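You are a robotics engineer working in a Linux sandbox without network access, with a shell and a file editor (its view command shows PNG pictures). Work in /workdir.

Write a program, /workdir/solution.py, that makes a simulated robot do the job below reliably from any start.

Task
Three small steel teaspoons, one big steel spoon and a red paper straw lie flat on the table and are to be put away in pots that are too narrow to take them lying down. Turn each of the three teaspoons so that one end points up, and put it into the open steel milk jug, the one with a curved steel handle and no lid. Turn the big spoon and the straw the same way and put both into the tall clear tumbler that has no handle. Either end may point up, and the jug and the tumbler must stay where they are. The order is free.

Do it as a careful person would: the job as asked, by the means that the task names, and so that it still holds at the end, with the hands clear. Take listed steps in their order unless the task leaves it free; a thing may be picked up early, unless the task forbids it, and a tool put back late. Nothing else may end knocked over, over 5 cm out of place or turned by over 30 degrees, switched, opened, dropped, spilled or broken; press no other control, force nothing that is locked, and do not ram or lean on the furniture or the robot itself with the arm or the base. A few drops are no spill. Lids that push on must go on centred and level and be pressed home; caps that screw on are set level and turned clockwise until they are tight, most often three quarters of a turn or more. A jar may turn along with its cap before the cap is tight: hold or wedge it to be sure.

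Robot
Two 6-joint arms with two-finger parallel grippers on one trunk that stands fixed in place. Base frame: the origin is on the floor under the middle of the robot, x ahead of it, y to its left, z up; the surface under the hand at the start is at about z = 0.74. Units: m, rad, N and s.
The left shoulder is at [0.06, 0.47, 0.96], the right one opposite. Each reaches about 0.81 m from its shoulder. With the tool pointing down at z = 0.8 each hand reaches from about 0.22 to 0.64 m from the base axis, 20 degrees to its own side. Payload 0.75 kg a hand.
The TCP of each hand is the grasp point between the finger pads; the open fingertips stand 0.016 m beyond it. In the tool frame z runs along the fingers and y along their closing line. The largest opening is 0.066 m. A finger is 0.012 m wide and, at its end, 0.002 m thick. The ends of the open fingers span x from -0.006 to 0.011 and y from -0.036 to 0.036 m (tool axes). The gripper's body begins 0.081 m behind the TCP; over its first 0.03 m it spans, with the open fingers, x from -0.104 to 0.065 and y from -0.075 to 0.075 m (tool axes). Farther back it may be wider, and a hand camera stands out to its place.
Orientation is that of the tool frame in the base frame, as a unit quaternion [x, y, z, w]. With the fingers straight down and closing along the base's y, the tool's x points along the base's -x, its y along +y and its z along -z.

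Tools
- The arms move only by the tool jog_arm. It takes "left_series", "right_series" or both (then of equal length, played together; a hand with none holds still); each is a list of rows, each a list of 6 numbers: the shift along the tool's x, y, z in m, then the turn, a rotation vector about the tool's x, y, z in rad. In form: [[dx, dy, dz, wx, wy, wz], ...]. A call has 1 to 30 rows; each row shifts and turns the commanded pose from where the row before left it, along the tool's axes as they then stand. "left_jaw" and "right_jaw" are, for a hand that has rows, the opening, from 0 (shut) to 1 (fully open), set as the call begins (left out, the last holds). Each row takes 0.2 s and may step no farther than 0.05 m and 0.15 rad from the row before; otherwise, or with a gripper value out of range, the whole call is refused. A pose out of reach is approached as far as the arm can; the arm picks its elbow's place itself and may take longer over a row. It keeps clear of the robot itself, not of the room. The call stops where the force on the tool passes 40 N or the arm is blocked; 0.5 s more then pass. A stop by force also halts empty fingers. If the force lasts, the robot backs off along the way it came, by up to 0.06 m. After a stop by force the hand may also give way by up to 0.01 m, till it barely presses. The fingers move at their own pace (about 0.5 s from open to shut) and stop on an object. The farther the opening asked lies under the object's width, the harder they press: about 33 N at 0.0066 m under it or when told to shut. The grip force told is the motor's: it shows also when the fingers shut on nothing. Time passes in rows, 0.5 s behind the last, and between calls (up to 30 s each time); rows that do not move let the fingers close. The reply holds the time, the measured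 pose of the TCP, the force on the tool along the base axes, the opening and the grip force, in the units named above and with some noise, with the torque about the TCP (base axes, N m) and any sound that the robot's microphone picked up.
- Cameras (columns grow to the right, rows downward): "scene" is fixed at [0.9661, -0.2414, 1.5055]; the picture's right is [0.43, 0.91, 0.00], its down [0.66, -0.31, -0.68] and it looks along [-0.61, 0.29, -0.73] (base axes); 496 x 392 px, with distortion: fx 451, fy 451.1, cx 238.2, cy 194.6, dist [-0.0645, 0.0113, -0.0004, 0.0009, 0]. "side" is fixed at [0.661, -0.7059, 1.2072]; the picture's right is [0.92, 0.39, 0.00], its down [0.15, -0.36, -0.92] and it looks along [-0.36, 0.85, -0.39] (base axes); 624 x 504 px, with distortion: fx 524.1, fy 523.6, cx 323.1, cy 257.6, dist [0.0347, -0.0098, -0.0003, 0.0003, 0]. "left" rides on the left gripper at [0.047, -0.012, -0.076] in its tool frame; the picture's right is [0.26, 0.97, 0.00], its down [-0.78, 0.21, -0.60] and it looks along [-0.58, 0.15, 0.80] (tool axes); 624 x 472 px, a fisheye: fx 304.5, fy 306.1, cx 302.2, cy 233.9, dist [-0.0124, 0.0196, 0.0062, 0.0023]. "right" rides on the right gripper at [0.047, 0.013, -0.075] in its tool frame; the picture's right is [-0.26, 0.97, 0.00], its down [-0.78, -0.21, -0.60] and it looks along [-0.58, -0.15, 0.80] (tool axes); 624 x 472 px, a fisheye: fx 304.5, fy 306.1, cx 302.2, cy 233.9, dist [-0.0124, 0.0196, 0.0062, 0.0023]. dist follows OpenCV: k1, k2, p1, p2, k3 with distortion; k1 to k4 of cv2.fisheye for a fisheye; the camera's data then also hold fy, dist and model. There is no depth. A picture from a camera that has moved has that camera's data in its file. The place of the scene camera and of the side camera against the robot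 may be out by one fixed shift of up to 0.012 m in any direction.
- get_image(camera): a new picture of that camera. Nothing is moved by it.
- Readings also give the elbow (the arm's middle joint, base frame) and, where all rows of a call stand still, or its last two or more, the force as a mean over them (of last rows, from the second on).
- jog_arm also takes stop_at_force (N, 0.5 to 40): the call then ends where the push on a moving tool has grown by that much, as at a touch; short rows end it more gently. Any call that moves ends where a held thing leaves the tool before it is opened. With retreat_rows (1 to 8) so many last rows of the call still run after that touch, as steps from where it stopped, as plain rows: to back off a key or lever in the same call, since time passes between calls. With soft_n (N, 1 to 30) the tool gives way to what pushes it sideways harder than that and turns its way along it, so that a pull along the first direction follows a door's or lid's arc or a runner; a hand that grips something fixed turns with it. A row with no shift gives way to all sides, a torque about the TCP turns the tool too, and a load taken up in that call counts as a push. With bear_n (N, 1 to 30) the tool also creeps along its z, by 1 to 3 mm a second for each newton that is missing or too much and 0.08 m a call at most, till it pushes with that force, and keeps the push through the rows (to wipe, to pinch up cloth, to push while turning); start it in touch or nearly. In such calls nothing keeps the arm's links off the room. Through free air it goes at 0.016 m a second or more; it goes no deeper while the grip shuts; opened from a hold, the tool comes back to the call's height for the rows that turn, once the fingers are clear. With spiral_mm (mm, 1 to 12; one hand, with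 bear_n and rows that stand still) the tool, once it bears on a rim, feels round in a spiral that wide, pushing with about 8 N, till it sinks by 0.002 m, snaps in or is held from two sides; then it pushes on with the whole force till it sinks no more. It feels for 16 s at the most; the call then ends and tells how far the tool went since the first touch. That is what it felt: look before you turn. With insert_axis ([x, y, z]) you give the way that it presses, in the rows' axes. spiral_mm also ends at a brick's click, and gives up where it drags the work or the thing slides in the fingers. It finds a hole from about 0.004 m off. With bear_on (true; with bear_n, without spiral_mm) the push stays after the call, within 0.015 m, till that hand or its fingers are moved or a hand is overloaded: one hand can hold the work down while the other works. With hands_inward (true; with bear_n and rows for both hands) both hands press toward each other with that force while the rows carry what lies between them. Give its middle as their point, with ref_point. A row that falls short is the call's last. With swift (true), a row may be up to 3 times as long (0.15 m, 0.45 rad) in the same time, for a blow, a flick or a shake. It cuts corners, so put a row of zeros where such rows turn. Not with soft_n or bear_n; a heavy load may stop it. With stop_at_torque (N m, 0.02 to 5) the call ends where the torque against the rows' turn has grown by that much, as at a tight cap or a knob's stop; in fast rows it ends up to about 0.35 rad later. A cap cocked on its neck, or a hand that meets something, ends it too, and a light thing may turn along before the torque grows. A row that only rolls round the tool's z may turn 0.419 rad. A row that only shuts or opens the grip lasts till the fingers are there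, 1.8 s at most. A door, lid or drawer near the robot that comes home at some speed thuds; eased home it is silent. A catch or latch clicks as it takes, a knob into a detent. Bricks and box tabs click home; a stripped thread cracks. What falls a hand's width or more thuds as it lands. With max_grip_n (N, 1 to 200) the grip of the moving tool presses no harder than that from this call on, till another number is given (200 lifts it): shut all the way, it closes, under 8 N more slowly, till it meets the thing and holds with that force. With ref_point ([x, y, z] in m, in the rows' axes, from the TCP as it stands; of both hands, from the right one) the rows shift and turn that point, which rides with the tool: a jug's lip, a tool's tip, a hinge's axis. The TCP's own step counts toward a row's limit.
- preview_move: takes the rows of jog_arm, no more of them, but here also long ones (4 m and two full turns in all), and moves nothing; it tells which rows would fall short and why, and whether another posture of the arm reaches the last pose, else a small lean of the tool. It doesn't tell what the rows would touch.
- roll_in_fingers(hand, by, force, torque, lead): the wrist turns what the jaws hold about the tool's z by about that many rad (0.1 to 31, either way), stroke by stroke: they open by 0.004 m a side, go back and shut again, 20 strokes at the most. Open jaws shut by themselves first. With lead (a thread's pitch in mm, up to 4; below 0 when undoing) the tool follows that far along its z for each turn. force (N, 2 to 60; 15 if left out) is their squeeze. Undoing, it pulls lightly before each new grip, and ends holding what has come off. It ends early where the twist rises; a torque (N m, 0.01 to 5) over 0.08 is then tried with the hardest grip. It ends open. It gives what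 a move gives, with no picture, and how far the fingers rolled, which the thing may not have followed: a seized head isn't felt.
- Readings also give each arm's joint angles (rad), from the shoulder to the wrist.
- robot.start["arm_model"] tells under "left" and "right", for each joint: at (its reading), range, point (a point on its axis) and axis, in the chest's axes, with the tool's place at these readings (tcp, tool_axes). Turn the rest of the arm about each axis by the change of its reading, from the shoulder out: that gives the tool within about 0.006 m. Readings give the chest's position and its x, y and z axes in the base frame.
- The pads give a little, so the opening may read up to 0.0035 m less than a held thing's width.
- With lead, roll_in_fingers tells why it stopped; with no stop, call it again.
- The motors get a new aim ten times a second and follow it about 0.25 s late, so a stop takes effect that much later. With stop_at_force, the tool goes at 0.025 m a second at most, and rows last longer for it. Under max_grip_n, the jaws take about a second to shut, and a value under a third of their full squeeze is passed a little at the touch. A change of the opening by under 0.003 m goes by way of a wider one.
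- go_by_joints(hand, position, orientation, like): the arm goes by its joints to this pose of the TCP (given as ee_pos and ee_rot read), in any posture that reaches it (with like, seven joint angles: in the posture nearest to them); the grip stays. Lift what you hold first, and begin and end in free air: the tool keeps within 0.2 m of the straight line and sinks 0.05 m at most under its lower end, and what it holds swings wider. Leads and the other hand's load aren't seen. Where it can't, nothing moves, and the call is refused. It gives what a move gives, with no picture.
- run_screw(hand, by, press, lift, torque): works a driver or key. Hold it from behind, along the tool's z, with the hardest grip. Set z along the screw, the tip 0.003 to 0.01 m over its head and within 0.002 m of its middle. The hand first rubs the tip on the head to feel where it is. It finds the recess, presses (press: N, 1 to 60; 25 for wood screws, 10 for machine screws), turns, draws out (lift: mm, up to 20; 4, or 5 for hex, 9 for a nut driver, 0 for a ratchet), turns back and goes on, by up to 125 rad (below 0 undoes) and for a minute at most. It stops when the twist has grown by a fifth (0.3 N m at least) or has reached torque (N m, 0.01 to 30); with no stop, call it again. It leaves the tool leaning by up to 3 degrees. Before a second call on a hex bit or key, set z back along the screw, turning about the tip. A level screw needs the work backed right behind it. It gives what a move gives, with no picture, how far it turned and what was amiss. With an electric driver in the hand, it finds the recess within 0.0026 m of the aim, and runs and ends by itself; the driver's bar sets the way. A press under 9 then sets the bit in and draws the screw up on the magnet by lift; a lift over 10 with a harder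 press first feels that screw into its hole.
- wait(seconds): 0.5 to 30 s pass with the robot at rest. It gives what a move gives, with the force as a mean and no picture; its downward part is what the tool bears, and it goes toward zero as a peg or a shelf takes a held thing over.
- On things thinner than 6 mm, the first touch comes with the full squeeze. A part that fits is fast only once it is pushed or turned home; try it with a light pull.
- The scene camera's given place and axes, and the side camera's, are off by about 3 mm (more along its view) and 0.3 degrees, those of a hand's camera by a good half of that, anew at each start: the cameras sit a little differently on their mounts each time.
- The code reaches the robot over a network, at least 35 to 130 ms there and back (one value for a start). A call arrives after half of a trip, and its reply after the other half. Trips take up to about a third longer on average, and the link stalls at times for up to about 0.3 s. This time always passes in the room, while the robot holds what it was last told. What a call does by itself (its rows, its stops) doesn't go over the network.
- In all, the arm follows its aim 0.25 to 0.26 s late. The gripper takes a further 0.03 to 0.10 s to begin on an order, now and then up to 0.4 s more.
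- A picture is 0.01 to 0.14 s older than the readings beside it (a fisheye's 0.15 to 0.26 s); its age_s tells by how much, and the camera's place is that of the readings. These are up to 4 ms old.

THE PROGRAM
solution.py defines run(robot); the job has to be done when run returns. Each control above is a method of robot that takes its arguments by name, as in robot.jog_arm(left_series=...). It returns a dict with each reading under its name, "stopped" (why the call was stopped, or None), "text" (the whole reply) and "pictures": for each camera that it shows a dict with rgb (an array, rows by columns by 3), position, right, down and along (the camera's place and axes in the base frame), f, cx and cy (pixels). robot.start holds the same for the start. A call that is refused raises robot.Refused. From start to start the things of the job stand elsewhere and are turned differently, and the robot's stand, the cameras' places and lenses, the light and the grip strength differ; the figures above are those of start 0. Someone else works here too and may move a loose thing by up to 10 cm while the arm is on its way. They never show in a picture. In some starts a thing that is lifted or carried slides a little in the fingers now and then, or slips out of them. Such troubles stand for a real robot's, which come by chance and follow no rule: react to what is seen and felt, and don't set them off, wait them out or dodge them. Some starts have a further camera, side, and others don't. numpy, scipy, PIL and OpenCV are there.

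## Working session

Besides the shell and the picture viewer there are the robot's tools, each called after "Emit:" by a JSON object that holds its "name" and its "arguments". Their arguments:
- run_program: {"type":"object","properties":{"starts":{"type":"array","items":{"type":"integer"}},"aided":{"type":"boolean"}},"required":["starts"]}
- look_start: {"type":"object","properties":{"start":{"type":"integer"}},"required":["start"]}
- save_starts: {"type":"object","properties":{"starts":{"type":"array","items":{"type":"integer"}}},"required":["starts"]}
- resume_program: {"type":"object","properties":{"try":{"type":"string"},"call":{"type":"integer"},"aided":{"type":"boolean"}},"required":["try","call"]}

Start 0 reads:
clock: 0.0
left_ee_pos: [0.3098, 0.1726, 1.0715]
left_ee_rot: [0.0, 1.0, 0.005, -0.004]
left_wrist_force: [0.1, -0.1, 0.2]
left_moment: [-0.01, -0.02, -0.02]
left_finger_gap: 0.066
left_grip_force: 0.0
left_joint angles: [0.873, 0.108, 0.0, 1.396, 0.0, 1.649, 0.871]
left_elbow: [0.1183, 0.398, 1.252]
right_ee_pos: [0.3392, -0.1027, 1.0405]
right_ee_rot: [-0.001, 1.0, -0.005, -0.003]
right_wrist_force: [-0.1, -0.3, 0.3]
right_moment: [0.05, 0.03, 0.0]
right_finger_gap: 0.0663
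right_grip_force: 0.0
right_joint angles: [0.922, 0.374, 0.0, 1.122, 0.0, 1.66, 0.92]
right_elbow: [0.16, -0.3374, 1.2186]
chest position: [0.0001, -0.0, 0.9599]
chest axes: [[1.0, 0.0, 0.0], [0.0, 1.0, 0.0], [0.0, 0.0, 1.0]]
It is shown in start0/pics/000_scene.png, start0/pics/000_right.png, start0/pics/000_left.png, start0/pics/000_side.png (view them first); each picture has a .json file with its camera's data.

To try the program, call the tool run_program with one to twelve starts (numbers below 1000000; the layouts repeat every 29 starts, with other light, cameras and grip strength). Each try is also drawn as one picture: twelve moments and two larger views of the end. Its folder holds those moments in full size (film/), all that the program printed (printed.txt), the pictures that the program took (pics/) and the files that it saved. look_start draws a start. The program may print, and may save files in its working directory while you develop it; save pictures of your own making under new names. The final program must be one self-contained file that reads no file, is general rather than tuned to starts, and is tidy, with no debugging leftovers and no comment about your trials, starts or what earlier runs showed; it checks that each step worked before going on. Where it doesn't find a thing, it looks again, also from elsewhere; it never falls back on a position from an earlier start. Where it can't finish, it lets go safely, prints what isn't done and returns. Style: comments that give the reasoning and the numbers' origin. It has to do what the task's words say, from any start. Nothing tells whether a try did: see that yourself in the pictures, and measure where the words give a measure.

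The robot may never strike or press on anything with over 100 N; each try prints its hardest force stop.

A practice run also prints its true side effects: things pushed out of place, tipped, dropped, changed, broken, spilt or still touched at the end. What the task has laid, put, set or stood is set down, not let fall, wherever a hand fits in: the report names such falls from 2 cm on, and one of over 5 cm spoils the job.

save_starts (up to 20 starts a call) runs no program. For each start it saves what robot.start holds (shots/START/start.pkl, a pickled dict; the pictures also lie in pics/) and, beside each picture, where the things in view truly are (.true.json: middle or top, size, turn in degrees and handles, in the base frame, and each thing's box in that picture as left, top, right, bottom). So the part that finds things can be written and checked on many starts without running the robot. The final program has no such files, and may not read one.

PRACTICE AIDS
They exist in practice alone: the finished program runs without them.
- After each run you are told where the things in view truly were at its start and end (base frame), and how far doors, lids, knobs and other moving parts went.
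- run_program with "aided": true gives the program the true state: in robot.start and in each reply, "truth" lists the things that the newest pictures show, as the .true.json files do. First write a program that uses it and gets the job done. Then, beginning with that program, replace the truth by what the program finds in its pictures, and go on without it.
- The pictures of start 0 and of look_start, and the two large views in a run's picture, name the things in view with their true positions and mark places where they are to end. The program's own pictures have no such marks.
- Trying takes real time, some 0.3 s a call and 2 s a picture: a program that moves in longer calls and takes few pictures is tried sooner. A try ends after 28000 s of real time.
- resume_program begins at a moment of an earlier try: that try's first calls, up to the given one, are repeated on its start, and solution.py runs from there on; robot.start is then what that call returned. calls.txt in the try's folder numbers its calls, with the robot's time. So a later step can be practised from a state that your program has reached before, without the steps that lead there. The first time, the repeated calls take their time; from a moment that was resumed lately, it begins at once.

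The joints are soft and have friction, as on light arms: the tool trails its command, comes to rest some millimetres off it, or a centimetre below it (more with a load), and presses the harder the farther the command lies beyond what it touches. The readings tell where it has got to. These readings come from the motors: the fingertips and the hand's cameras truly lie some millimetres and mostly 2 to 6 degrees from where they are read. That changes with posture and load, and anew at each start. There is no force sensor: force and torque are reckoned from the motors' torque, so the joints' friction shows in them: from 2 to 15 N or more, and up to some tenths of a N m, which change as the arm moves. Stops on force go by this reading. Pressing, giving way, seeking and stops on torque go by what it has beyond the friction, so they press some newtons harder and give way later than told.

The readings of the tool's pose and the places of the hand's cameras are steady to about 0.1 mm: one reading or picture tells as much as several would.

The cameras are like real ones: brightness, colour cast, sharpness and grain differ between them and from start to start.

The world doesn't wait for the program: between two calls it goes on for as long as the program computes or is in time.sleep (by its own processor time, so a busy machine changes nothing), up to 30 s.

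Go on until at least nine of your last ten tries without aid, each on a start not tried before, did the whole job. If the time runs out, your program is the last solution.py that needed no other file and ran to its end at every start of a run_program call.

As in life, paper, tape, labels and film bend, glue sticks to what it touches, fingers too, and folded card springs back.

```bash
cd /workdir; ls -laR . | head -50; nproc; free -g; python3 -c "import cv2, scipy, numpy; print(cv2.__version__, scipy.__version__, numpy.__version__)"; python3 --version; pip list 2>/dev/null
```

```text
.:
total 16
drwxr-xr-x  4 agent agent 4096 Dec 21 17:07 .
drwxr-xr-x 22 root  root  4096 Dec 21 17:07 ..
drwxr-xr-x  2 agent agent 4096 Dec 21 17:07 pics
drwxr-xr-x  3 agent agent 4096 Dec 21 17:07 start0

./pics:
total 8
drwxr-xr-x 2 agent agent 4096 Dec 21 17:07 .
drwxr-xr-x 4 agent agent 4096 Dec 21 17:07 ..

./start0:
total 12
drwxr-xr-x 3 agent agent 4096 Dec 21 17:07 .
drwxr-xr-x 4 agent agent 4096 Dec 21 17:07 ..
drwxr-xr-x 2 agent agent 4096 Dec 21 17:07 pics

./start0/pics:
total 1440
drwxr-xr-x 2 agent agent   4096 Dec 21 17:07 .
drwxr-xr-x 3 agent agent   4096 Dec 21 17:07 ..
-rw-r--r-- 1 agent agent    271 Jan  1  1970 000_left.json
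-rw-r--r-- 1 agent agent 370328 Jan  1  1970 000_left.png
-rw-r--r-- 1 agent agent    277 Jan  1  1970 000_right.json
-rw-r--r-- 1 agent agent 370273 Jan  1  1970 000_right.png
-rw-r--r-- 1 agent agent    275 Jan  1  1970 000_scene.json
-rw-r--r-- 1 agent agent 289124 Jan  1  1970 000_scene.png
-rw-r--r-- 1 agent agent    276 Jan  1  1970 000_side.json
-rw-r--r-- 1 agent agent 413680 Jan  1  1970 000_side.png
2
               total        used        free      shared  buff/cache   available
Mem:               3           0           3           0           0           3
Swap:              0           0           0
4.12.0 1.16.1 2.3.5
Python 3.13.15
```

View /workdir/start0/pics/000_scene.png

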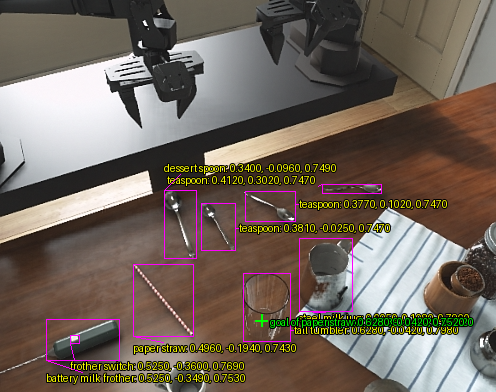

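View /workdir/start0/pics/000_right.png

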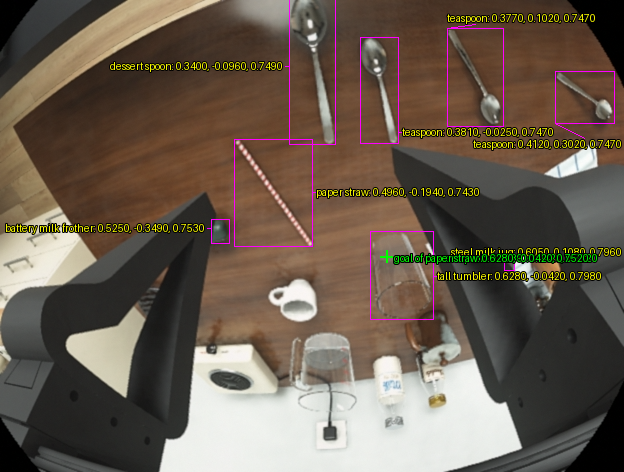

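View /workdir/start0/pics/000_left.png

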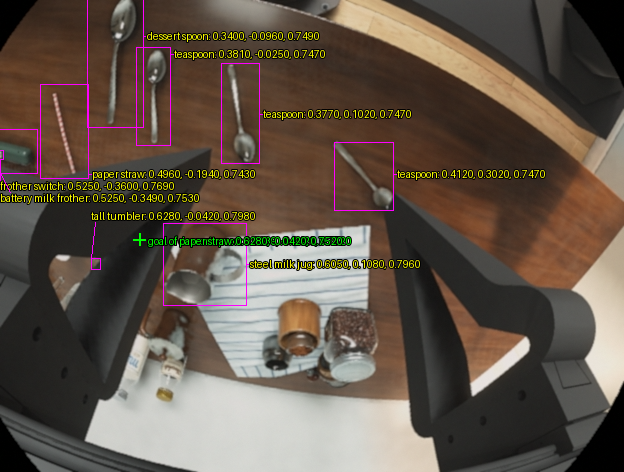

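View /workdir/start0/pics/000_side.png

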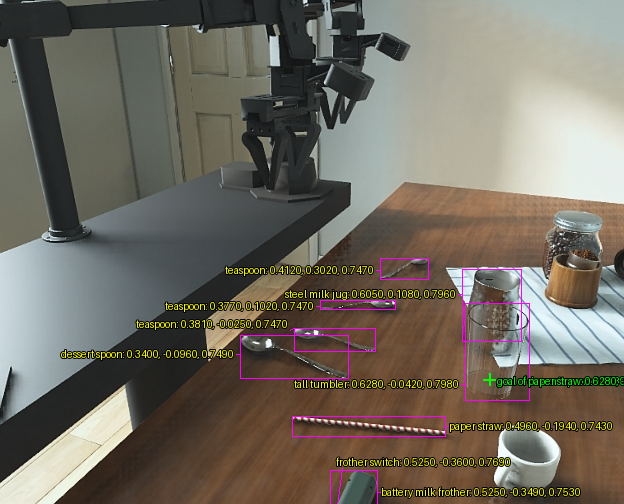

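Emit:
{"name": "save_starts", "arguments": {"starts": [0,1,2,3,4,5,6,7,8,9,10,11,12,13,14,15,16,17,18,19]}}

```text
shots/0: start.pkl, pics/000_scene.true.json, pics/000_right.true.json, pics/000_left.true.json, pics/000_side.true.json
shots/1: start.pkl, pics/000_scene.true.json, pics/000_right.true.json, pics/000_left.true.json, pics/000_side.true.json
shots/2: start.pkl, pics/000_scene.true.json, pics/000_right.true.json, pics/000_left.true.json, pics/000_side.true.json
shots/3: start.pkl, pics/000_scene.true.json, pics/000_right.true.json, pics/000_left.true.json, pics/000_side.true.json
shots/4: start.pkl, pics/000_scene.true.json, pics/000_right.true.json, pics/000_left.true.json, pics/000_side.true.json
shots/5: start.pkl, pics/000_scene.true.json, pics/000_right.true.json, pics/000_left.true.json, pics/000_side.true.json
shots/6: start.pkl, pics/000_scene.true.json, pics/000_right.true.json, pics/000_left.true.json, pics/000_side.true.json
shots/7: start.pkl, pics/000_scene.true.json, pics/000_right.true.json, pics/000_left.true.json, pics/000_side.true.json
shots/8: start.pkl, pics/000_scene.true.json, pics/000_right.true.json, pics/000_left.true.json, pics/000_side.true.json
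shots/9: start.pkl, pics/000_scene.true.json, pics/000_right.true.json, pics/000_left.true.json, pics/000_side.true.json
shots/10: start.pkl, pics/000_scene.true.json, pics/000_right.true.json, pics/000_left.true.json, pics/000_side.true.json
shots/11: start.pkl, pics/000_scene.true.json, pics/000_right.true.json, pics/000_left.true.json, pics/000_side.true.json
shots/12: start.pkl, pics/000_scene.true.json, pics/000_right.true.json, pics/000_left.true.json, pics/000_side.true.json
shots/13: start.pkl, pics/000_scene.true.json, pics/000_right.true.json, pics/000_left.true.json, pics/000_side.true.json
shots/14: start.pkl, pics/000_scene.true.json, pics/000_right.true.json, pics/000_left.true.json, pics/000_side.true.json
shots/15: start.pkl, pics/000_scene.true.json, pics/000_right.true.json, pics/000_left.true.json, pics/000_side.true.json
shots/16: start.pkl, pics/000_scene.true.json, pics/000_right.true.json, pics/000_left.true.json, pics/000_side.true.json
shots/17: start.pkl, pics/000_scene.true.json, pics/000_right.true.json, pics/000_left.true.json, pics/000_side.true.json
shots/18: start.pkl, pics/000_scene.true.json, pics/000_right.true.json, pics/000_left.true.json, pics/000_side.true.json
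shots/19: start.pkl, pics/000_scene.true.json, pics/000_right.true.json, pics/000_left.true.json, pics/000_side.true.json
```

```bash
cd /workdir; cat start0/pics/*.json; ls -R shots | head -40
```

```text
{"position": [0.2632, 0.1601, 1.1469], "right": [-0.2566, 0.9664, 0.0121], "down": [0.779, 0.1995, 0.5945], "along": [0.5721, 0.162, -0.804], "f": 304.5, "cx": 302.2, "cy": 233.9, "fy": 306.1, "dist": [-0.0124, 0.0196, 0.0062, 0.0023], "model": "fisheye", "age_s": 0.196}{"position": [0.2923, -0.0895, 1.1159], "right": [0.2537, 0.9673, -0.0109], "down": [0.7795, -0.1977, 0.5943], "along": [0.5727, -0.1593, -0.8041], "f": 304.5, "cx": 302.2, "cy": 233.9, "fy": 306.1, "dist": [-0.0124, 0.0196, 0.0062, 0.0023], "model": "fisheye", "age_s": 0.205}{"position": [0.9661, -0.2414, 1.5055], "right": [0.4252, 0.9051, 0.0], "down": [0.6641, -0.312, -0.6795], "along": [-0.615, 0.2889, -0.7337], "f": 451.0, "cx": 238.2, "cy": 194.6, "fy": 451.1, "dist": [-0.0645, 0.0113, -0.0004, 0.0009, 0], "model": "radial", "age_s": 0.051}{"position": [0.661, -0.7059, 1.2072], "right": [0.9196, 0.3929, 0.0], "down": [0.1546, -0.3619, -0.9193], "along": [-0.3612, 0.8454, -0.3936], "f": 524.1, "cx": 323.1, "cy": 257.6, "fy": 523.6, "dist": [0.0347, -0.0098, -0.0003, 0.0003, 0], "model": "radial", "age_s": 0.049}shots:
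0
1
10
11
12
13
14
15
16
17
18
19
2
3
4
5
6
7
8
9

shots/0:
pics
start.pkl

shots/0/pics:
000_left.json
000_left.png
000_left.true.json
000_right.json
000_right.png
000_right.true.json
000_scene.json
000_scene.png
000_scene.true.json
000_side.json
000_side.png
000_side.true.json
```

Emit:
{"name": "save_starts", "arguments": {"starts": [20,21,22,23,24,25,26,27,28,29,30,31,32,33,34,35,36,37,38,39]}}

```text
shots/20: start.pkl, pics/000_scene.true.json, pics/000_right.true.json, pics/000_left.true.json, pics/000_side.true.json
shots/21: start.pkl, pics/000_scene.true.json, pics/000_right.true.json, pics/000_left.true.json, pics/000_side.true.json
shots/22: start.pkl, pics/000_scene.true.json, pics/000_right.true.json, pics/000_left.true.json, pics/000_side.true.json
shots/23: start.pkl, pics/000_scene.true.json, pics/000_right.true.json, pics/000_left.true.json, pics/000_side.true.json
shots/24: start.pkl, pics/000_scene.true.json, pics/000_right.true.json, pics/000_left.true.json, pics/000_side.true.json
shots/25: start.pkl, pics/000_scene.true.json, pics/000_right.true.json, pics/000_left.true.json, pics/000_side.true.json
shots/26: start.pkl, pics/000_scene.true.json, pics/000_right.true.json, pics/000_left.true.json, pics/000_side.true.json
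shots/27: start.pkl, pics/000_scene.true.json, pics/000_right.true.json, pics/000_left.true.json, pics/000_side.true.json
shots/28: start.pkl, pics/000_scene.true.json, pics/000_right.true.json, pics/000_left.true.json, pics/000_side.true.json
shots/29: start.pkl, pics/000_scene.true.json, pics/000_right.true.json, pics/000_left.true.json, pics/000_side.true.json
shots/30: start.pkl, pics/000_scene.true.json, pics/000_right.true.json, pics/000_left.true.json, pics/000_side.true.json
shots/31: start.pkl, pics/000_scene.true.json, pics/000_right.true.json, pics/000_left.true.json, pics/000_side.true.json
shots/32: start.pkl, pics/000_scene.true.json, pics/000_right.true.json, pics/000_left.true.json, pics/000_side.true.json
shots/33: start.pkl, pics/000_scene.true.json, pics/000_right.true.json, pics/000_left.true.json, pics/000_side.true.json
shots/34: start.pkl, pics/000_scene.true.json, pics/000_right.true.json, pics/000_left.true.json, pics/000_side.true.json
shots/35: start.pkl, pics/000_scene.true.json, pics/000_right.true.json, pics/000_left.true.json, pics/000_side.true.json
shots/36: start.pkl, pics/000_scene.true.json, pics/000_right.true.json, pics/000_left.true.json, pics/000_side.true.json
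shots/37: start.pkl, pics/000_scene.true.json, pics/000_right.true.json, pics/000_left.true.json, pics/000_side.true.json
shots/38: start.pkl, pics/000_scene.true.json, pics/000_right.true.json, pics/000_left.true.json, pics/000_side.true.json
shots/39: start.pkl, pics/000_scene.true.json, pics/000_right.true.json, pics/000_left.true.json, pics/000_side.true.json
```

```bash
cd /workdir; cat shots/0/pics/000_scene.true.json; python3 -c "
import pickle
d=pickle.load(open('shots/0/start.pkl','rb'))
for k,v in d.items():
    if k=='pictures':
        for c,p in v.items(): print(c,{a:(b if a!='rgb' else b.shape) for a,b in p.items()})
    else: print(k,':',v)
"
```

```text
{"time_s": 0.0, "things": [{"name": "teaspoon", "centre": [0.381, -0.025, 0.747], "size": [0.14, 0.029, 0.014], "yaw": -176.0, "tilt": 0, "foot_top_z": [0.74, 0.754], "handles": [[0.4, -0.023, 0.747]], "box": [201, 203, 235, 250]}, {"name": "steel milk jug", "centre": [0.605, 0.108, 0.796], "size": [0.125, 0.086, 0.11], "yaw": 116.0, "tilt": 0, "foot_top_z": [0.741, 0.852], "handles": [[0.579, 0.162, 0.811]], "box": [299, 238, 352, 311]}, {"name": "teaspoon", "centre": [0.377, 0.102, 0.747], "size": [0.14, 0.029, 0.014], "yaw": 24.0, "tilt": 0, "foot_top_z": [0.74, 0.754], "handles": [[0.359, 0.094, 0.747]], "box": [245, 191, 295, 221]}, {"name": "teaspoon", "centre": [0.412, 0.302, 0.747], "size": [0.14, 0.029, 0.014], "yaw": 61.0, "tilt": 0, "foot_top_z": [0.74, 0.754], "handles": [[0.403, 0.285, 0.747]], "box": [322, 184, 381, 193]}, {"name": "dessert spoon", "centre": [0.34, -0.096, 0.749], "size": [0.189, 0.039, 0.018], "yaw": 176.0, "tilt": 0, "foot_top_z": [0.74, 0.758], "handles": [[0.366, -0.098, 0.748]], "box": [164, 190, 196, 258]}, {"name": "tall tumbler", "centre": [0.628, -0.042, 0.798], "size":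 [0.078, 0.076, 0.115], "yaw": 97.0, "tilt": 0, "foot_top_z": [0.74, 0.855], "box": [243, 273, 290, 341]}, {"name": "paper straw", "centre": [0.496, -0.194, 0.743], "size": [0.197, 0.006, 0.006], "yaw": 15.0, "tilt": 0, "foot_top_z": [0.74, 0.746], "box": [133, 264, 193, 336]}, {"name": "frother switch", "centre": [0.525, -0.36, 0.769], "moves": "slides", "axis": [0.0, -1.0, 0.0], "now": 0.0, "shut_open": [0.0, 0.008], "box": [70, 335, 79, 343]}, {"name": "battery milk frother", "centre": [0.525, -0.349, 0.753], "size": [0.127, 0.03, 0.026], "yaw": -90.0, "tilt": 0, "foot_top_z": [0.74, 0.766], "box": [46, 319, 119, 360]}]}stopped : None
text : clock: 0.0
left_ee_pos: [0.3098, 0.1726, 1.0715]
left_ee_rot: [0.0, 1.0, 0.005, -0.004]
left_wrist_force: [0.1, -0.1, 0.2]
left_moment: [-0.01, -0.02, -0.02]
left_finger_gap: 0.066
left_grip_force: 0.0
left_joint angles: [0.873, 0.108, 0.0, 1.396, 0.0, 1.649, 0.871]
left_elbow: [0.1183, 0.398, 1.252]
right_ee_pos: [0.3392, -0.1027, 1.0405]
right_ee_rot: [-0.001, 1.0, -0.005, -0.003]
right_wrist_force: [-0.1, -0.3, 0.3]
right_moment: [0.05, 0.03, 0.0]
right_finger_gap: 0.0663
right_grip_force: 0.0
right_joint angles: [0.922, 0.374, 0.0, 1.122, 0.0, 1.66, 0.92]
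right_elbow: [0.16, -0.3374, 1.2186]
chest position: [0.0001, -0.0, 0.9599]
chest axes: [[1.0, 0.0, 0.0], [0.0, 1.0, 0.0], [0.0, 0.0, 1.0]]
clock : 0.0
left_ee_pos : [0.3098, 0.1726, 1.0715]
left_ee_rot : [0.0, 1.0, 0.005, -0.004]
left_wrist_force : [0.1, -0.1, 0.2]
left_moment : [-0.01, -0.02, -0.02]
left_finger_gap : 0.066
left_grip_force : 0.0
left_joint angles : [0.873, 0.108, 0.0, 1.396, 0.0, 1.649, 0.871]
left_elbow : [0.1183, 0.398, 1.252]
right_ee_pos : [0.3392, -0.1027, 1.0405]
right_ee_rot : [-0.001, 1.0, -0.005, -0.003]
right_wrist_force : [-0.1, -0.3, 0.3]
right_moment : [0.05, 0.03, 0.0]
right_finger_gap : 0.0663
right_grip_force : 0.0
right_joint angles : [0.922, 0.374, 0.0, 1.122, 0.0, 1.66, 0.92]
right_elbow : [0.16, -0.3374, 1.2186]
chest position : [0.0001, -0.0, 0.9599]
chest axes : [[1.0, 0.0, 0.0], [0.0, 1.0, 0.0], [0.0, 0.0, 1.0]]
scene {'position': array([ 0.9661, -0.2414,  1.5055]), 'right': array([0.4252, 0.9051, 0.    ]), 'down': array([ 0.6641, -0.312 , -0.6795]), 'along': array([-0.615 ,  0.2889, -0.7337]), 'f': 451.0, 'cx': 238.2, 'cy': 194.6, 'fy': 451.1, 'dist': array([-0.0645,  0.0113, -0.0004,  0.0009,  0.    ]), 'model': 'radial', 'age_s': 0.051, 'rgb': (392, 496, 3)}
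right {'position': array([ 0.2923, -0.0895,  1.1159]), 'right': array([ 0.2537,  0.9673, -0.0109]), 'down': array([ 0.7795, -0.1977,  0.5943]), 'along': array([ 0.5727, -0.1593, -0.8041]), 'f': 304.5, 'cx': 302.2, 'cy': 233.9, 'fy': 306.1, 'dist': array([-0.0124,  0.0196,  0.0062,  0.0023]), 'model': 'fisheye', 'age_s': 0.205, 'rgb': (472, 624, 3)}
left {'position': array([0.2632, 0.1601, 1.1469]), 'right': array([-0.2566,  0.9664,  0.0121]), 'down': array([0.779 , 0.1995, 0.5945]), 'along': array([ 0.5721,  0.162 , -0.804 ]), 'f': 304.5, 'cx': 302.2, 'cy': 233.9, 'fy': 306.1, 'dist': array([-0.0124,  0.0196,  0.0062,  0.0023]), 'model': 'fisheye', 'age_s': 0.196, 'rgb': (472, 624, 3)}
side {'position': array([ 0.661 , -0.7059,  1.2072]), 'right': array([0.9196, 0.3929, 0.    ]), 'down': array([ 0.1546, -0.3619, -0.9193]), 'along': array([-0.3612,  0.8454, -0.3936]), 'f': 524.1, 'cx': 323.1, 'cy': 257.6, 'fy': 523.6, 'dist': array([ 0.0347, -0.0098, -0.0003,  0.0003,  0.    ]), 'model': 'radial', 'age_s': 0.049, 'rgb': (504, 624, 3)}
arm_model : {'left': {'at': [0.87232, 0.10856, 0.0, 1.39679, -0.00017, 1.64916, 0.87127], 'range': [[-3.05433, 3.05433], [-1.81514, 1.22173], [0.0, 0.0], [0.03491, 3.10669], [-3.05433, 3.05433], [-1.8326, 2.19911], [-3.05433, 3.05433]], 'point': [[0.06, 0.47, -0.048], [0.06, 0.47, 0.0], [0.06, 0.47, 0.0], [0.119, 0.3998, 0.2918], [0.2473, 0.2469, 0.3048], [0.3115, 0.1705, 0.3114], [0.3106, 0.1716, 0.2066]], 'axis': [[0.0, 0.0, -1.0], [0.7659, 0.643, 0.0], [0.0, 0.0, 0.0], [0.7659, 0.643, 0.0], [-0.6416, 0.7642, -0.0653], [0.7658, 0.643, 0.0003], [0.0082, -0.0102, 0.9999]], 'slides': [False, False, False, False, False, False, False], 'tcp': [0.3099, 0.1725, 0.1116], 'tool_axes': [[-1.0, 0.0003, 0.0074], [0.0004, 0.9999, 0.0102], [-0.0074, 0.0102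, -0.9999]]}, 'right': {'at': [0.92118, 0.37333, 0.0, 1.12155, 0.0, 1.66033, 0.91892], 'range': [[-3.05433, 3.05433], [-1.81514, 1.22173], [0.0, 0.0], [0.03491, 3.10669], [-3.05433, 3.05433], [-1.8326, 2.19911], [-3.05433, 3.05433]], 'point': [[0.06, -0.47, -0.0481], [0.06, -0.47, 0.0], [0.06, -0.47, 0.0], [0.1597, -0.3387, 0.2576], [0.2803, -0.1799, 0.2728], [0.3406, -0.1005, 0.2804], [0.3398, -0.1016, 0.1757]], 'axis': [[0.0, 0.0, 1.0], [-0.7963, 0.6049, 0.0], [0.0, 0.0, 0.0], [-0.7963, 0.6049, 0.0], [0.6031, 0.794, 0.0759], [-0.7963, 0.6048, 0.0], [-0.0082, -0.0108, -0.9999]], 'slides': [False, False, False, False, False, False, False], 'tcp': [0.3391, -0.1027, 0.0807], 'tool_axes': [[-1.0, -0.0014, 0.0074], [-0.0015, 0.9999, -0.0107], [-0.0074, -0.0108, -0.9999]]}}
```

```bash
mkdir -p /workdir/dev /workdir/v; cd /workdir; cat > dev/summ.py <<'E'
import json,glob,pickle,numpy as np
for s in range(40):
    d=pickle.load(open(f'shots/{s}/start.pkl','rb'))
    T={}
    for f in sorted(glob.glob(f'shots/{s}/pics/*.true.json')):
        for t in json.load(open(f))['things']:
            T.setdefault((t['name'],tuple(t['centre'])),t)
    print('==',s,list(d['pictures']),'L',d['left_ee_pos'],'R',d['right_ee_pos'],'chest',d['chest position'], 'sh',d['arm_model']['left']['point'][1], 'scene',d['pictures']['scene']['position'])
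    if s<10:
      for (n,c),t in sorted(T.items()):
        print('   ',n,c,t.get('size'),t.get('yaw'),t.get('foot_top_z'))
E
python3 dev/summ.py
```

```text
== 0 ['scene', 'right', 'left', 'side'] L [0.3098, 0.1726, 1.0715] R [0.3392, -0.1027, 1.0405] chest [0.0001, -0.0, 0.9599] sh [0.06, 0.47, 0.0] scene [ 0.9661 -0.2414  1.5055]
    battery milk frother (0.525, -0.349, 0.753) [0.127, 0.03, 0.026] -90.0 [0.74, 0.766]
    dessert spoon (0.34, -0.096, 0.749) [0.189, 0.039, 0.018] 176.0 [0.74, 0.758]
    frother switch (0.525, -0.36, 0.769) None None None
    paper straw (0.496, -0.194, 0.743) [0.197, 0.006, 0.006] 15.0 [0.74, 0.746]
    steel milk jug (0.605, 0.108, 0.796) [0.125, 0.086, 0.11] 116.0 [0.741, 0.852]
    tall tumbler (0.628, -0.042, 0.798) [0.078, 0.076, 0.115] 97.0 [0.74, 0.855]
    teaspoon (0.377, 0.102, 0.747) [0.14, 0.029, 0.014] 24.0 [0.74, 0.754]
    teaspoon (0.381, -0.025, 0.747) [0.14, 0.029, 0.014] -176.0 [0.74, 0.754]
    teaspoon (0.412, 0.302, 0.747) [0.14, 0.029, 0.014] 61.0 [0.74, 0.754]
== 1 ['scene', 'right', 'left', 'side'] L [0.3479, 0.0684, 1.0404] R [0.3969, -0.2735, 1.0418] chest [0.0001, 0.0001, 0.96] sh [0.06, 0.47, 0.0] scene [0.7944 0.4127 1.4115]
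    battery milk frother (0.525, -0.399, 0.753) [0.127, 0.03, 0.026] -90.0 [0.74, 0.766]
    dessert spoon (0.289, -0.192, 0.749) [0.189, 0.039, 0.018] -2.0 [0.74, 0.758]
    espresso cup (0.68, -0.27, 0.768) [0.084, 0.06, 0.056] -120.0 [0.74, 0.796]
    frother switch (0.525, -0.41, 0.769) None None None
    frother whisk (0.525, -0.53, 0.753) None None None
    paper straw (0.32, -0.254, 0.743) [0.197, 0.006, 0.006] 12.0 [0.74, 0.746]
    steel milk jug (0.528, 0.03, 0.795) [0.125, 0.086, 0.11] 0.0 [0.74, 0.85]
    tall tumbler (0.48, -0.161, 0.798) [0.078, 0.076, 0.115] -173.0 [0.74, 0.855]
    teaspoon (0.306, 0.133, 0.747) [0.14, 0.029, 0.014] 144.0 [0.74, 0.754]
    teaspoon (0.34, 0.03, 0.747) [0.14, 0.029, 0.014] -178.0 [0.74, 0.754]
    teaspoon (0.37, -0.04, 0.747) [0.14, 0.029, 0.014] 0.0 [0.74, 0.754]
== 2 ['scene', 'right', 'left', 'side'] L [0.2642, 0.1208, 1.0823] R [0.3447, -0.08, 1.0404] chest [0.0001, 0.0001, 0.9601] sh [0.06, 0.47, 0.0] scene [0.8415 0.7711 1.7857]
    battery milk frother (0.525, -0.299, 0.753) [0.127, 0.03, 0.026] -90.0 [0.74, 0.766]
    dessert spoon (0.308, -0.049, 0.749) [0.189, 0.039, 0.018] 167.0 [0.74, 0.758]
    espresso cup (0.68, -0.17, 0.768) [0.084, 0.06, 0.056] -120.0 [0.74, 0.796]
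    frother switch (0.525, -0.31, 0.769) None None None
    paper straw (0.332, -0.233, 0.743) [0.197, 0.006, 0.006] 34.0 [0.74, 0.746]
    steel milk jug (0.6, 0.136, 0.796) [0.125, 0.086, 0.11] 0.0 [0.74, 0.852]
    tall tumbler (0.577, -0.005, 0.798) [0.078, 0.076, 0.115] -6.0 [0.74, 0.855]
    teaspoon (0.308, 0.325, 0.747) [0.14, 0.029, 0.014] -97.0 [0.74, 0.754]
    teaspoon (0.353, 0.144, 0.747) [0.14, 0.029, 0.014] -23.0 [0.74, 0.754]
    teaspoon (0.398, 0.043, 0.747) [0.14, 0.029, 0.014] 175.0 [0.74, 0.754]
== 3 ['scene', 'right', 'left', 'side'] L [0.317, 0.1586, 1.0414] R [0.3335, -0.1181, 1.0408] chest [0.0001, -0.0001, 0.9599] sh [0.06, 0.47, 0.0] scene [0.7655 0.2371 1.6418]
    battery milk frother (0.525, -0.349, 0.753) [0.127, 0.03, 0.026] -90.0 [0.74, 0.766]
    dessert spoon (0.35, -0.08, 0.749) [0.189, 0.039, 0.018] 0.0 [0.74, 0.758]
    frother switch (0.525, -0.36, 0.769) None None None
    paper straw (0.316, -0.219, 0.743) [0.197, 0.006, 0.006] -62.0 [0.74, 0.746]
    steel milk jug (0.545, 0.128, 0.795) [0.125, 0.086, 0.11] -178.0 [0.739, 0.852]
    tall tumbler (0.523, -0.15, 0.798) [0.078, 0.076, 0.115] -91.0 [0.74, 0.855]
    teaspoon (0.29, 0.298, 0.747) [0.14, 0.029, 0.014] 150.0 [0.74, 0.754]
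    teaspoon (0.315, 0.147, 0.747) [0.14, 0.029, 0.014] 39.0 [0.74, 0.754]
    teaspoon (0.37, 0.01, 0.747) [0.14, 0.029, 0.014] 0.0 [0.74, 0.754]
== 4 ['scene', 'right', 'left', 'side'] L [0.2829, 0.0655, 1.0656] R [0.3133, -0.1661, 1.0664] chest [0.0001, -0.0001, 0.96] sh [0.06, 0.47, 0.0] scene [0.8535 0.2489 1.4998]
    battery milk frother (0.525, -0.399, 0.753) [0.127, 0.03, 0.026] -90.0 [0.74, 0.766]
    dessert spoon (0.314, -0.127, 0.749) [0.189, 0.039, 0.018] 167.0 [0.74, 0.758]
    frother switch (0.525, -0.41, 0.769) None None None
    paper straw (0.352, -0.285, 0.743) [0.197, 0.006, 0.006] -44.0 [0.74, 0.746]
    steel milk jug (0.528, 0.03, 0.795) [0.125, 0.086, 0.11] 0.0 [0.74, 0.85]
    tall tumbler (0.562, -0.192, 0.798) [0.078, 0.076, 0.115] -57.0 [0.74, 0.855]
    teaspoon (0.345, 0.16, 0.747) [0.14, 0.029, 0.014] 95.0 [0.74, 0.754]
    teaspoon (0.36, -0.012, 0.747) [0.14, 0.029, 0.014] -3.0 [0.74, 0.754]
    teaspoon (0.36, 0.05, 0.747) [0.14, 0.029, 0.014] 0.0 [0.74, 0.754]
== 5 ['scene', 'right', 'left', 'side'] L [0.3155, 0.1613, 1.0417] R [0.3107, -0.17, 1.0761] chest [-0.0001, -0.0, 0.9601] sh [0.06, 0.47, 0.0] scene [ 0.6372 -0.3536  1.6115]
    battery milk frother (0.475, -0.349, 0.753) [0.127, 0.03, 0.026] -90.0 [0.74, 0.766]
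    dessert spoon (0.274, -0.089, 0.749) [0.189, 0.039, 0.018] -154.0 [0.74, 0.758]
    espresso cup (0.63, -0.22, 0.768) [0.084, 0.06, 0.056] -120.0 [0.74, 0.796]
    frother switch (0.475, -0.36, 0.769) None None None
    paper straw (0.29, -0.232, 0.743) [0.197, 0.006, 0.006] 24.0 [0.74, 0.746]
    steel milk jug (0.558, 0.036, 0.796) [0.125, 0.086, 0.11] 0.0 [0.74, 0.852]
    tall tumbler (0.503, -0.07, 0.798) [0.078, 0.076, 0.115] 162.0 [0.74, 0.855]
    teaspoon (0.237, 0.192, 0.747) [0.14, 0.029, 0.014] -38.0 [0.74, 0.754]
    teaspoon (0.259, 0.098, 0.747) [0.14, 0.029, 0.014] 0.0 [0.74, 0.754]
    teaspoon (0.299, 0.014, 0.747) [0.14, 0.029, 0.014] 168.0 [0.74, 0.754]
== 6 ['scene', 'right', 'left', 'side'] L [0.2715, 0.1016, 1.0754] R [0.3253, -0.1398, 1.0414] chest [-0.0, 0.0001, 0.9599] sh [0.06, 0.47, 0.0] scene [ 0.581  -0.6143  1.4083]
    battery milk frother (0.525, -0.349, 0.753) [0.127, 0.03, 0.026] -90.0 [0.74, 0.766]
    dessert spoon (0.413, -0.083, 0.749) [0.189, 0.039, 0.018] 4.0 [0.74, 0.758]
    paper straw (0.374, -0.209, 0.743) [0.197, 0.006, 0.006] -152.0 [0.74, 0.746]
    steel milk jug (0.568, 0.064, 0.795) [0.125, 0.086, 0.11] -2.0 [0.74, 0.85]
    tall tumbler (0.614, -0.053, 0.798) [0.078, 0.076, 0.115] 136.0 [0.74, 0.855]
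    teaspoon (0.37, 0.01, 0.747) [0.14, 0.029, 0.014] 0.0 [0.74, 0.754]
    teaspoon (0.385, 0.107, 0.747) [0.14, 0.029, 0.014] -15.0 [0.74, 0.754]
    teaspoon (0.404, 0.324, 0.747) [0.14, 0.029, 0.014] -95.0 [0.74, 0.754]
== 7 ['scene', 'right', 'left', 'side'] L [0.2804, 0.076, 1.085] R [0.3522, -0.2258, 1.0425] chest [-0.0, 0.0, 0.9601] sh [0.06, 0.47, 0.0] scene [-0.2096 -0.463   1.3671]
    battery milk frother (0.525, -0.399, 0.753) [0.127, 0.03, 0.026] -90.0 [0.74, 0.766]
    dessert spoon (0.311, -0.14, 0.749) [0.189, 0.039, 0.018] 9.0 [0.74, 0.758]
    espresso cup (0.68, -0.27, 0.768) [0.084, 0.06, 0.056] -120.0 [0.74, 0.796]
    frother switch (0.525, -0.41, 0.769) None None None
    paper straw (0.48, -0.26, 0.743) [0.197, 0.006, 0.006] -173.0 [0.74, 0.746]
    steel milk jug (0.527, -0.017, 0.795) [0.125, 0.086, 0.11] -89.0 [0.74, 0.85]
    tall tumbler (0.601, -0.134, 0.798) [0.078, 0.076, 0.115] 95.0 [0.74, 0.855]
    teaspoon (0.33, -0.028, 0.747) [0.14, 0.029, 0.014] -53.0 [0.74, 0.754]
    teaspoon (0.342, 0.173, 0.747) [0.14, 0.029, 0.014] 30.0 [0.74, 0.754]
    teaspoon (0.392, 0.077, 0.747) [0.14, 0.029, 0.014] 169.0 [0.74, 0.754]
== 8 ['scene', 'right', 'left', 'side'] L [0.2968, 0.1938, 1.1202] R [0.2837, -0.0632, 1.1014] chest [0.0, 0.0001, 0.96] sh [0.06, 0.47, 0.0] scene [0.8943 0.0853 1.64  ]
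    dessert spoon (0.359, -0.012, 0.749) [0.189, 0.039, 0.018] -179.0 [0.74, 0.758]
    paper straw (0.415, -0.193, 0.743) [0.197, 0.006, 0.006] 122.0 [0.74, 0.746]
    steel milk jug (0.528, 0.13, 0.795) [0.125, 0.086, 0.11] 0.0 [0.74, 0.85]
    tall tumbler (0.591, 0.021, 0.798) [0.078, 0.076, 0.115] -28.0 [0.74, 0.855]
    teaspoon (0.339, 0.361, 0.747) [0.14, 0.029, 0.014] 42.0 [0.74, 0.754]
    teaspoon (0.351, 0.142, 0.747) [0.14, 0.029, 0.014] 10.0 [0.74, 0.754]
    teaspoon (0.37, 0.06, 0.747) [0.14, 0.029, 0.014] 0.0 [0.74, 0.754]
== 9 ['scene', 'right', 'left', 'side'] L [0.3389, 0.1034, 1.04] R [0.315, -0.1615, 1.0415] chest [0.0, -0.0, 0.96] sh [0.06, 0.47, 0.0] scene [ 0.6259 -0.5165  1.5031]
    battery milk frother (0.475, -0.399, 0.753) [0.127, 0.03, 0.026] -90.0 [0.74, 0.766]
    coffee funnel basket (0.692, 0.254, 0.8) [0.055, 0.055, 0.058] -33.0 [0.765, 0.836]
    dessert spoon (0.278, -0.134, 0.749) [0.189, 0.039, 0.018] 0.0 [0.74, 0.758]
    espresso cup (0.63, -0.27, 0.768) [0.084, 0.06, 0.056] -120.0 [0.74, 0.796]
    frother switch (0.475, -0.41, 0.769) None None None
    paper straw (0.357, -0.242, 0.743) [0.197, 0.006, 0.006] -14.0 [0.74, 0.746]
    steel milk jug (0.478, 0.03, 0.795) [0.125, 0.086, 0.11] 0.0 [0.74, 0.85]
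    tall tumbler (0.556, -0.127, 0.798) [0.078, 0.076, 0.115] 7.0 [0.74, 0.855]
    teaspoon (0.32, -0.04, 0.747) [0.14, 0.029, 0.014] 0.0 [0.74, 0.754]
    teaspoon (0.329, 0.038, 0.747) [0.14, 0.029, 0.014] -28.0 [0.74, 0.754]
    teaspoon (0.406, 0.212, 0.747) [0.14, 0.029, 0.014] 107.0 [0.74, 0.754]
== 10 ['scene', 'right', 'left', 'side'] L [0.2799, 0.078, 1.0826] R [0.3988, -0.248, 1.0414] chest [0.0001, -0.0, 0.9601] sh [0.06, 0.47, 0.0] scene [0.9283 0.3913 1.4581]
== 11 ['scene', 'right', 'left', 'side'] L [0.2763, 0.09, 1.1017] R [0.2663, -0.115, 1.1053] chest [0.0, -0.0, 0.9598] sh [0.06, 0.47, 0.0] scene [0.4622 0.6753 1.3714]
== 12 ['scene', 'right', 'left', 'side'] L [0.3393, 0.1022, 1.0408] R [0.272, -0.0999, 1.0926] chest [-0.0, -0.0001, 0.96] sh [0.06, 0.47, 0.0] scene [ 0.7764 -0.414   1.5471]
== 13 ['scene', 'right', 'left', 'side'] L [0.3106, 0.1703, 1.0707] R [0.2729, -0.0975, 1.0684] chest [-0.0, 0.0002, 0.9602] sh [0.06, 0.47, 0.0] scene [ 0.5159 -0.5357  1.6155]
== 14 ['scene', 'right', 'left', 'side'] L [0.3246, 0.1426, 1.0413] R [0.3167, -0.1577, 1.0419] chest [0.0002, -0.0002, 0.9599] sh [0.06, 0.47, 0.0] scene [ 0.5624 -0.94    1.6916]
== 15 ['scene', 'right', 'left', 'side'] L [0.3913, 0.2718, 1.0658] R [0.2813, -0.0706, 1.0766] chest [0.0001, 0.0001, 0.96] sh [0.06, 0.47, 0.0] scene [0.7531 0.415  1.6692]
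== 16 ['scene', 'right', 'left', 'side'] L [0.3367, 0.1098, 1.0399] R [0.3001, -0.1872, 1.0961] chest [-0.0, -0.0001, 0.96] sh [0.06, 0.47, 0.0] scene [ 0.5846 -0.4035  1.6315]
== 17 ['scene', 'right', 'left', 'side'] L [0.2755, 0.0909, 1.0967] R [0.3588, -0.215, 1.042] chest [-0.0002, 0.0, 0.9601] sh [0.06, 0.47, 0.0] scene [0.8718 0.2803 1.4072]
== 18 ['scene', 'right', 'left', 'side'] L [0.3474, 0.0688, 1.0393] R [0.3418, -0.2415, 1.0665] chest [-0.0001, -0.0001, 0.96] sh [0.06, 0.47, 0.0] scene [0.8616 0.8142 1.5249]
== 19 ['scene', 'right', 'left', 'side'] L [0.2775, 0.085, 1.063] R [0.3601, -0.2125, 1.0425] chest [-0.0001, -0.0001, 0.9601] sh [0.06, 0.47, 0.0] scene [ 0.8038 -0.664   1.3804]
== 20 ['scene', 'right', 'left', 'side'] L [0.3189, 0.1543, 1.041] R [0.3143, -0.1635, 1.1116] chest [-0.0001, -0.0003, 0.96] sh [0.06, 0.47, 0.0] scene [ 0.7703 -0.5227  1.5438]
== 21 ['scene', 'right', 'left', 'side'] L [0.3628, 0.2553, 1.0418] R [0.2859, -0.0482, 1.0402] chest [-0.0, 0.0, 0.96] sh [0.06, 0.47, 0.0] scene [0.2512 0.7501 1.3542]
== 22 ['scene', 'right', 'left', 'side'] L [0.2641, 0.12, 1.0684] R [0.2688, -0.1084, 1.071] chest [0.0001, -0.0001, 0.9601] sh [0.06, 0.47, 0.0] scene [ 0.8514 -1.1563  1.9543]
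== 23 ['scene', 'right', 'left', 'side'] L [0.2662, 0.1156, 1.0841] R [0.3387, -0.1036, 1.0402] chest [0.0002, 0.0, 0.9599] sh [0.06, 0.47, 0.0] scene [ 0.9488 -0.2465  1.343 ]
== 24 ['scene', 'right', 'left', 'side'] L [0.345, 0.0811, 1.0405] R [0.2695, -0.1068, 1.1066] chest [-0.0001, -0.0, 0.9601] sh [0.06, 0.47, 0.0] scene [ 0.7585 -0.4424  1.5421]
== 25 ['scene', 'right', 'left', 'side'] L [0.2921, 0.2008, 1.1092] R [0.2869, -0.0406, 1.0403] chest [0.0001, -0.0001, 0.9599] sh [0.06, 0.47, 0.0] scene [ 0.6407 -0.4612  1.5274]
== 26 ['scene', 'right', 'left', 'side'] L [0.3907, 0.2415, 1.0417] R [0.348, -0.0683, 1.0403] chest [-0.0, -0.0001, 0.96] sh [0.06, 0.47, 0.0] scene [ 0.8089 -0.4582  1.399 ]
== 27 ['scene', 'right', 'left', 'side'] L [0.3191, 0.154, 1.0414] R [0.3598, -0.2136, 1.0418] chest [0.0001, 0.0, 0.9601] sh [0.06, 0.47, 0.0] scene [0.7714 0.0171 1.6635]
== 28 ['scene', 'right', 'left', 'side'] L [0.3135, 0.1656, 1.0416] R [0.3386, -0.1016, 1.0398] chest [0.0001, -0.0, 0.9599] sh [0.06, 0.47, 0.0] scene [0.8637 0.1903 1.6205]
== 29 ['scene', 'right', 'left', 'side'] L [0.3127, 0.1671, 1.0691] R [0.3337, -0.118, 1.0416] chest [-0.0, -0.0, 0.96] sh [0.06, 0.47, 0.0] scene [0.9326 0.1199 1.6188]
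== 30 ['scene', 'right', 'left', 'side'] L [0.2863, 0.0494, 1.0405] R [0.3553, -0.2206, 1.0421] chest [-0.0, -0.0001, 0.96] sh [0.06, 0.47, 0.0] scene [0.6973 0.3469 1.5461]
== 31 ['scene', 'right', 'left', 'side'] L [0.3585, 0.2164, 1.063] R [0.3297, -0.1297, 1.0414] chest [-0.0, -0.0, 0.9601] sh [0.06, 0.47, 0.0] scene [ 0.8794 -0.7176  1.7124]
== 32 ['scene', 'right', 'left', 'side'] L [0.3046, 0.1819, 1.1207] R [0.3337, -0.1165, 1.0405] chest [-0.0001, -0.0001, 0.9601] sh [0.06, 0.47, 0.0] scene [ 0.9599 -0.0123  1.5062]
== 33 ['scene', 'right', 'left', 'side'] L [0.3435, 0.0859, 1.04] R [0.3796, -0.2703, 1.0421] chest [0.0001, -0.0002, 0.9601] sh [0.06, 0.47, 0.0] scene [ 0.9901 -0.2249  1.4059]
== 34 ['scene', 'right', 'left', 'side'] L [0.2789, 0.0804, 1.0867] R [0.3161, -0.16, 1.0412] chest [-0.0001, -0.0001, 0.96] sh [0.06, 0.47, 0.0] scene [0.7022 0.4824 1.456 ]
== 35 ['scene', 'right', 'left', 'side'] L [0.2602, 0.1273, 1.105] R [0.3383, -0.1041, 1.0403] chest [-0.0, -0.0, 0.9601] sh [0.06, 0.47, 0.0] scene [ 0.683  -0.5589  1.4353]
== 36 ['scene', 'right', 'left', 'side'] L [0.284, 0.0618, 1.0753] R [0.3198, -0.152, 1.042] chest [0.0002, 0.0001, 0.9599] sh [0.06, 0.47, 0.0] scene [ 0.6437 -0.4749  1.6026]
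== 37 ['scene', 'right', 'left', 'side'] L [0.3039, 0.1824, 1.1109] R [0.277, -0.0867, 1.0778] chest [-0.0001, -0.0, 0.96] sh [0.06, 0.47, 0.0] scene [ 0.8276 -0.4643  1.4529]
== 38 ['scene', 'right', 'left', 'side'] L [0.3417, 0.0943, 1.0402] R [0.3688, -0.1973, 1.0415] chest [0.0, 0.0, 0.9599] sh [0.06, 0.47, 0.0] scene [0.7453 0.2533 1.6113]
== 39 ['scene', 'right', 'left', 'side'] L [0.2659, 0.1174, 1.1055] R [0.3139, -0.1649, 1.106] chest [-0.0001, -0.0, 0.96] sh [0.06, 0.47, 0.0] scene [ 0.637  -0.6434  1.5328]
```

```bash
cd /workdir; cat > dev/mont.py <<'E'
import sys,pickle,numpy as np,cv2
cam=sys.argv[1]; a,b=int(sys.argv[2]),int(sys.argv[3]); nc=int(sys.argv[4])
ims=[]
for s in range(a,b):
    d=pickle.load(open(f'shots/{s}/start.pkl','rb'))
    im=d['pictures'][cam]['rgb'][:,:,::-1].copy()
    cv2.putText(im,str(s),(5,20),0,0.7,(0,255,255),2)
    ims.append(im)
H=max(i.shape[0] for i in ims);W=max(i.shape[1] for i in ims)
nr=(len(ims)+nc-1)//nc
M=np.zeros((nr*H,nc*W,3),np.uint8)
for k,i in enumerate(ims): M[k//nc*H:k//nc*H+i.shape[0],k%nc*W:k%nc*W+i.shape[1]]=i
cv2.imwrite('v/m.png',M)
E
python3 dev/mont.py scene 0 16 4
```

```text
(no output)
```

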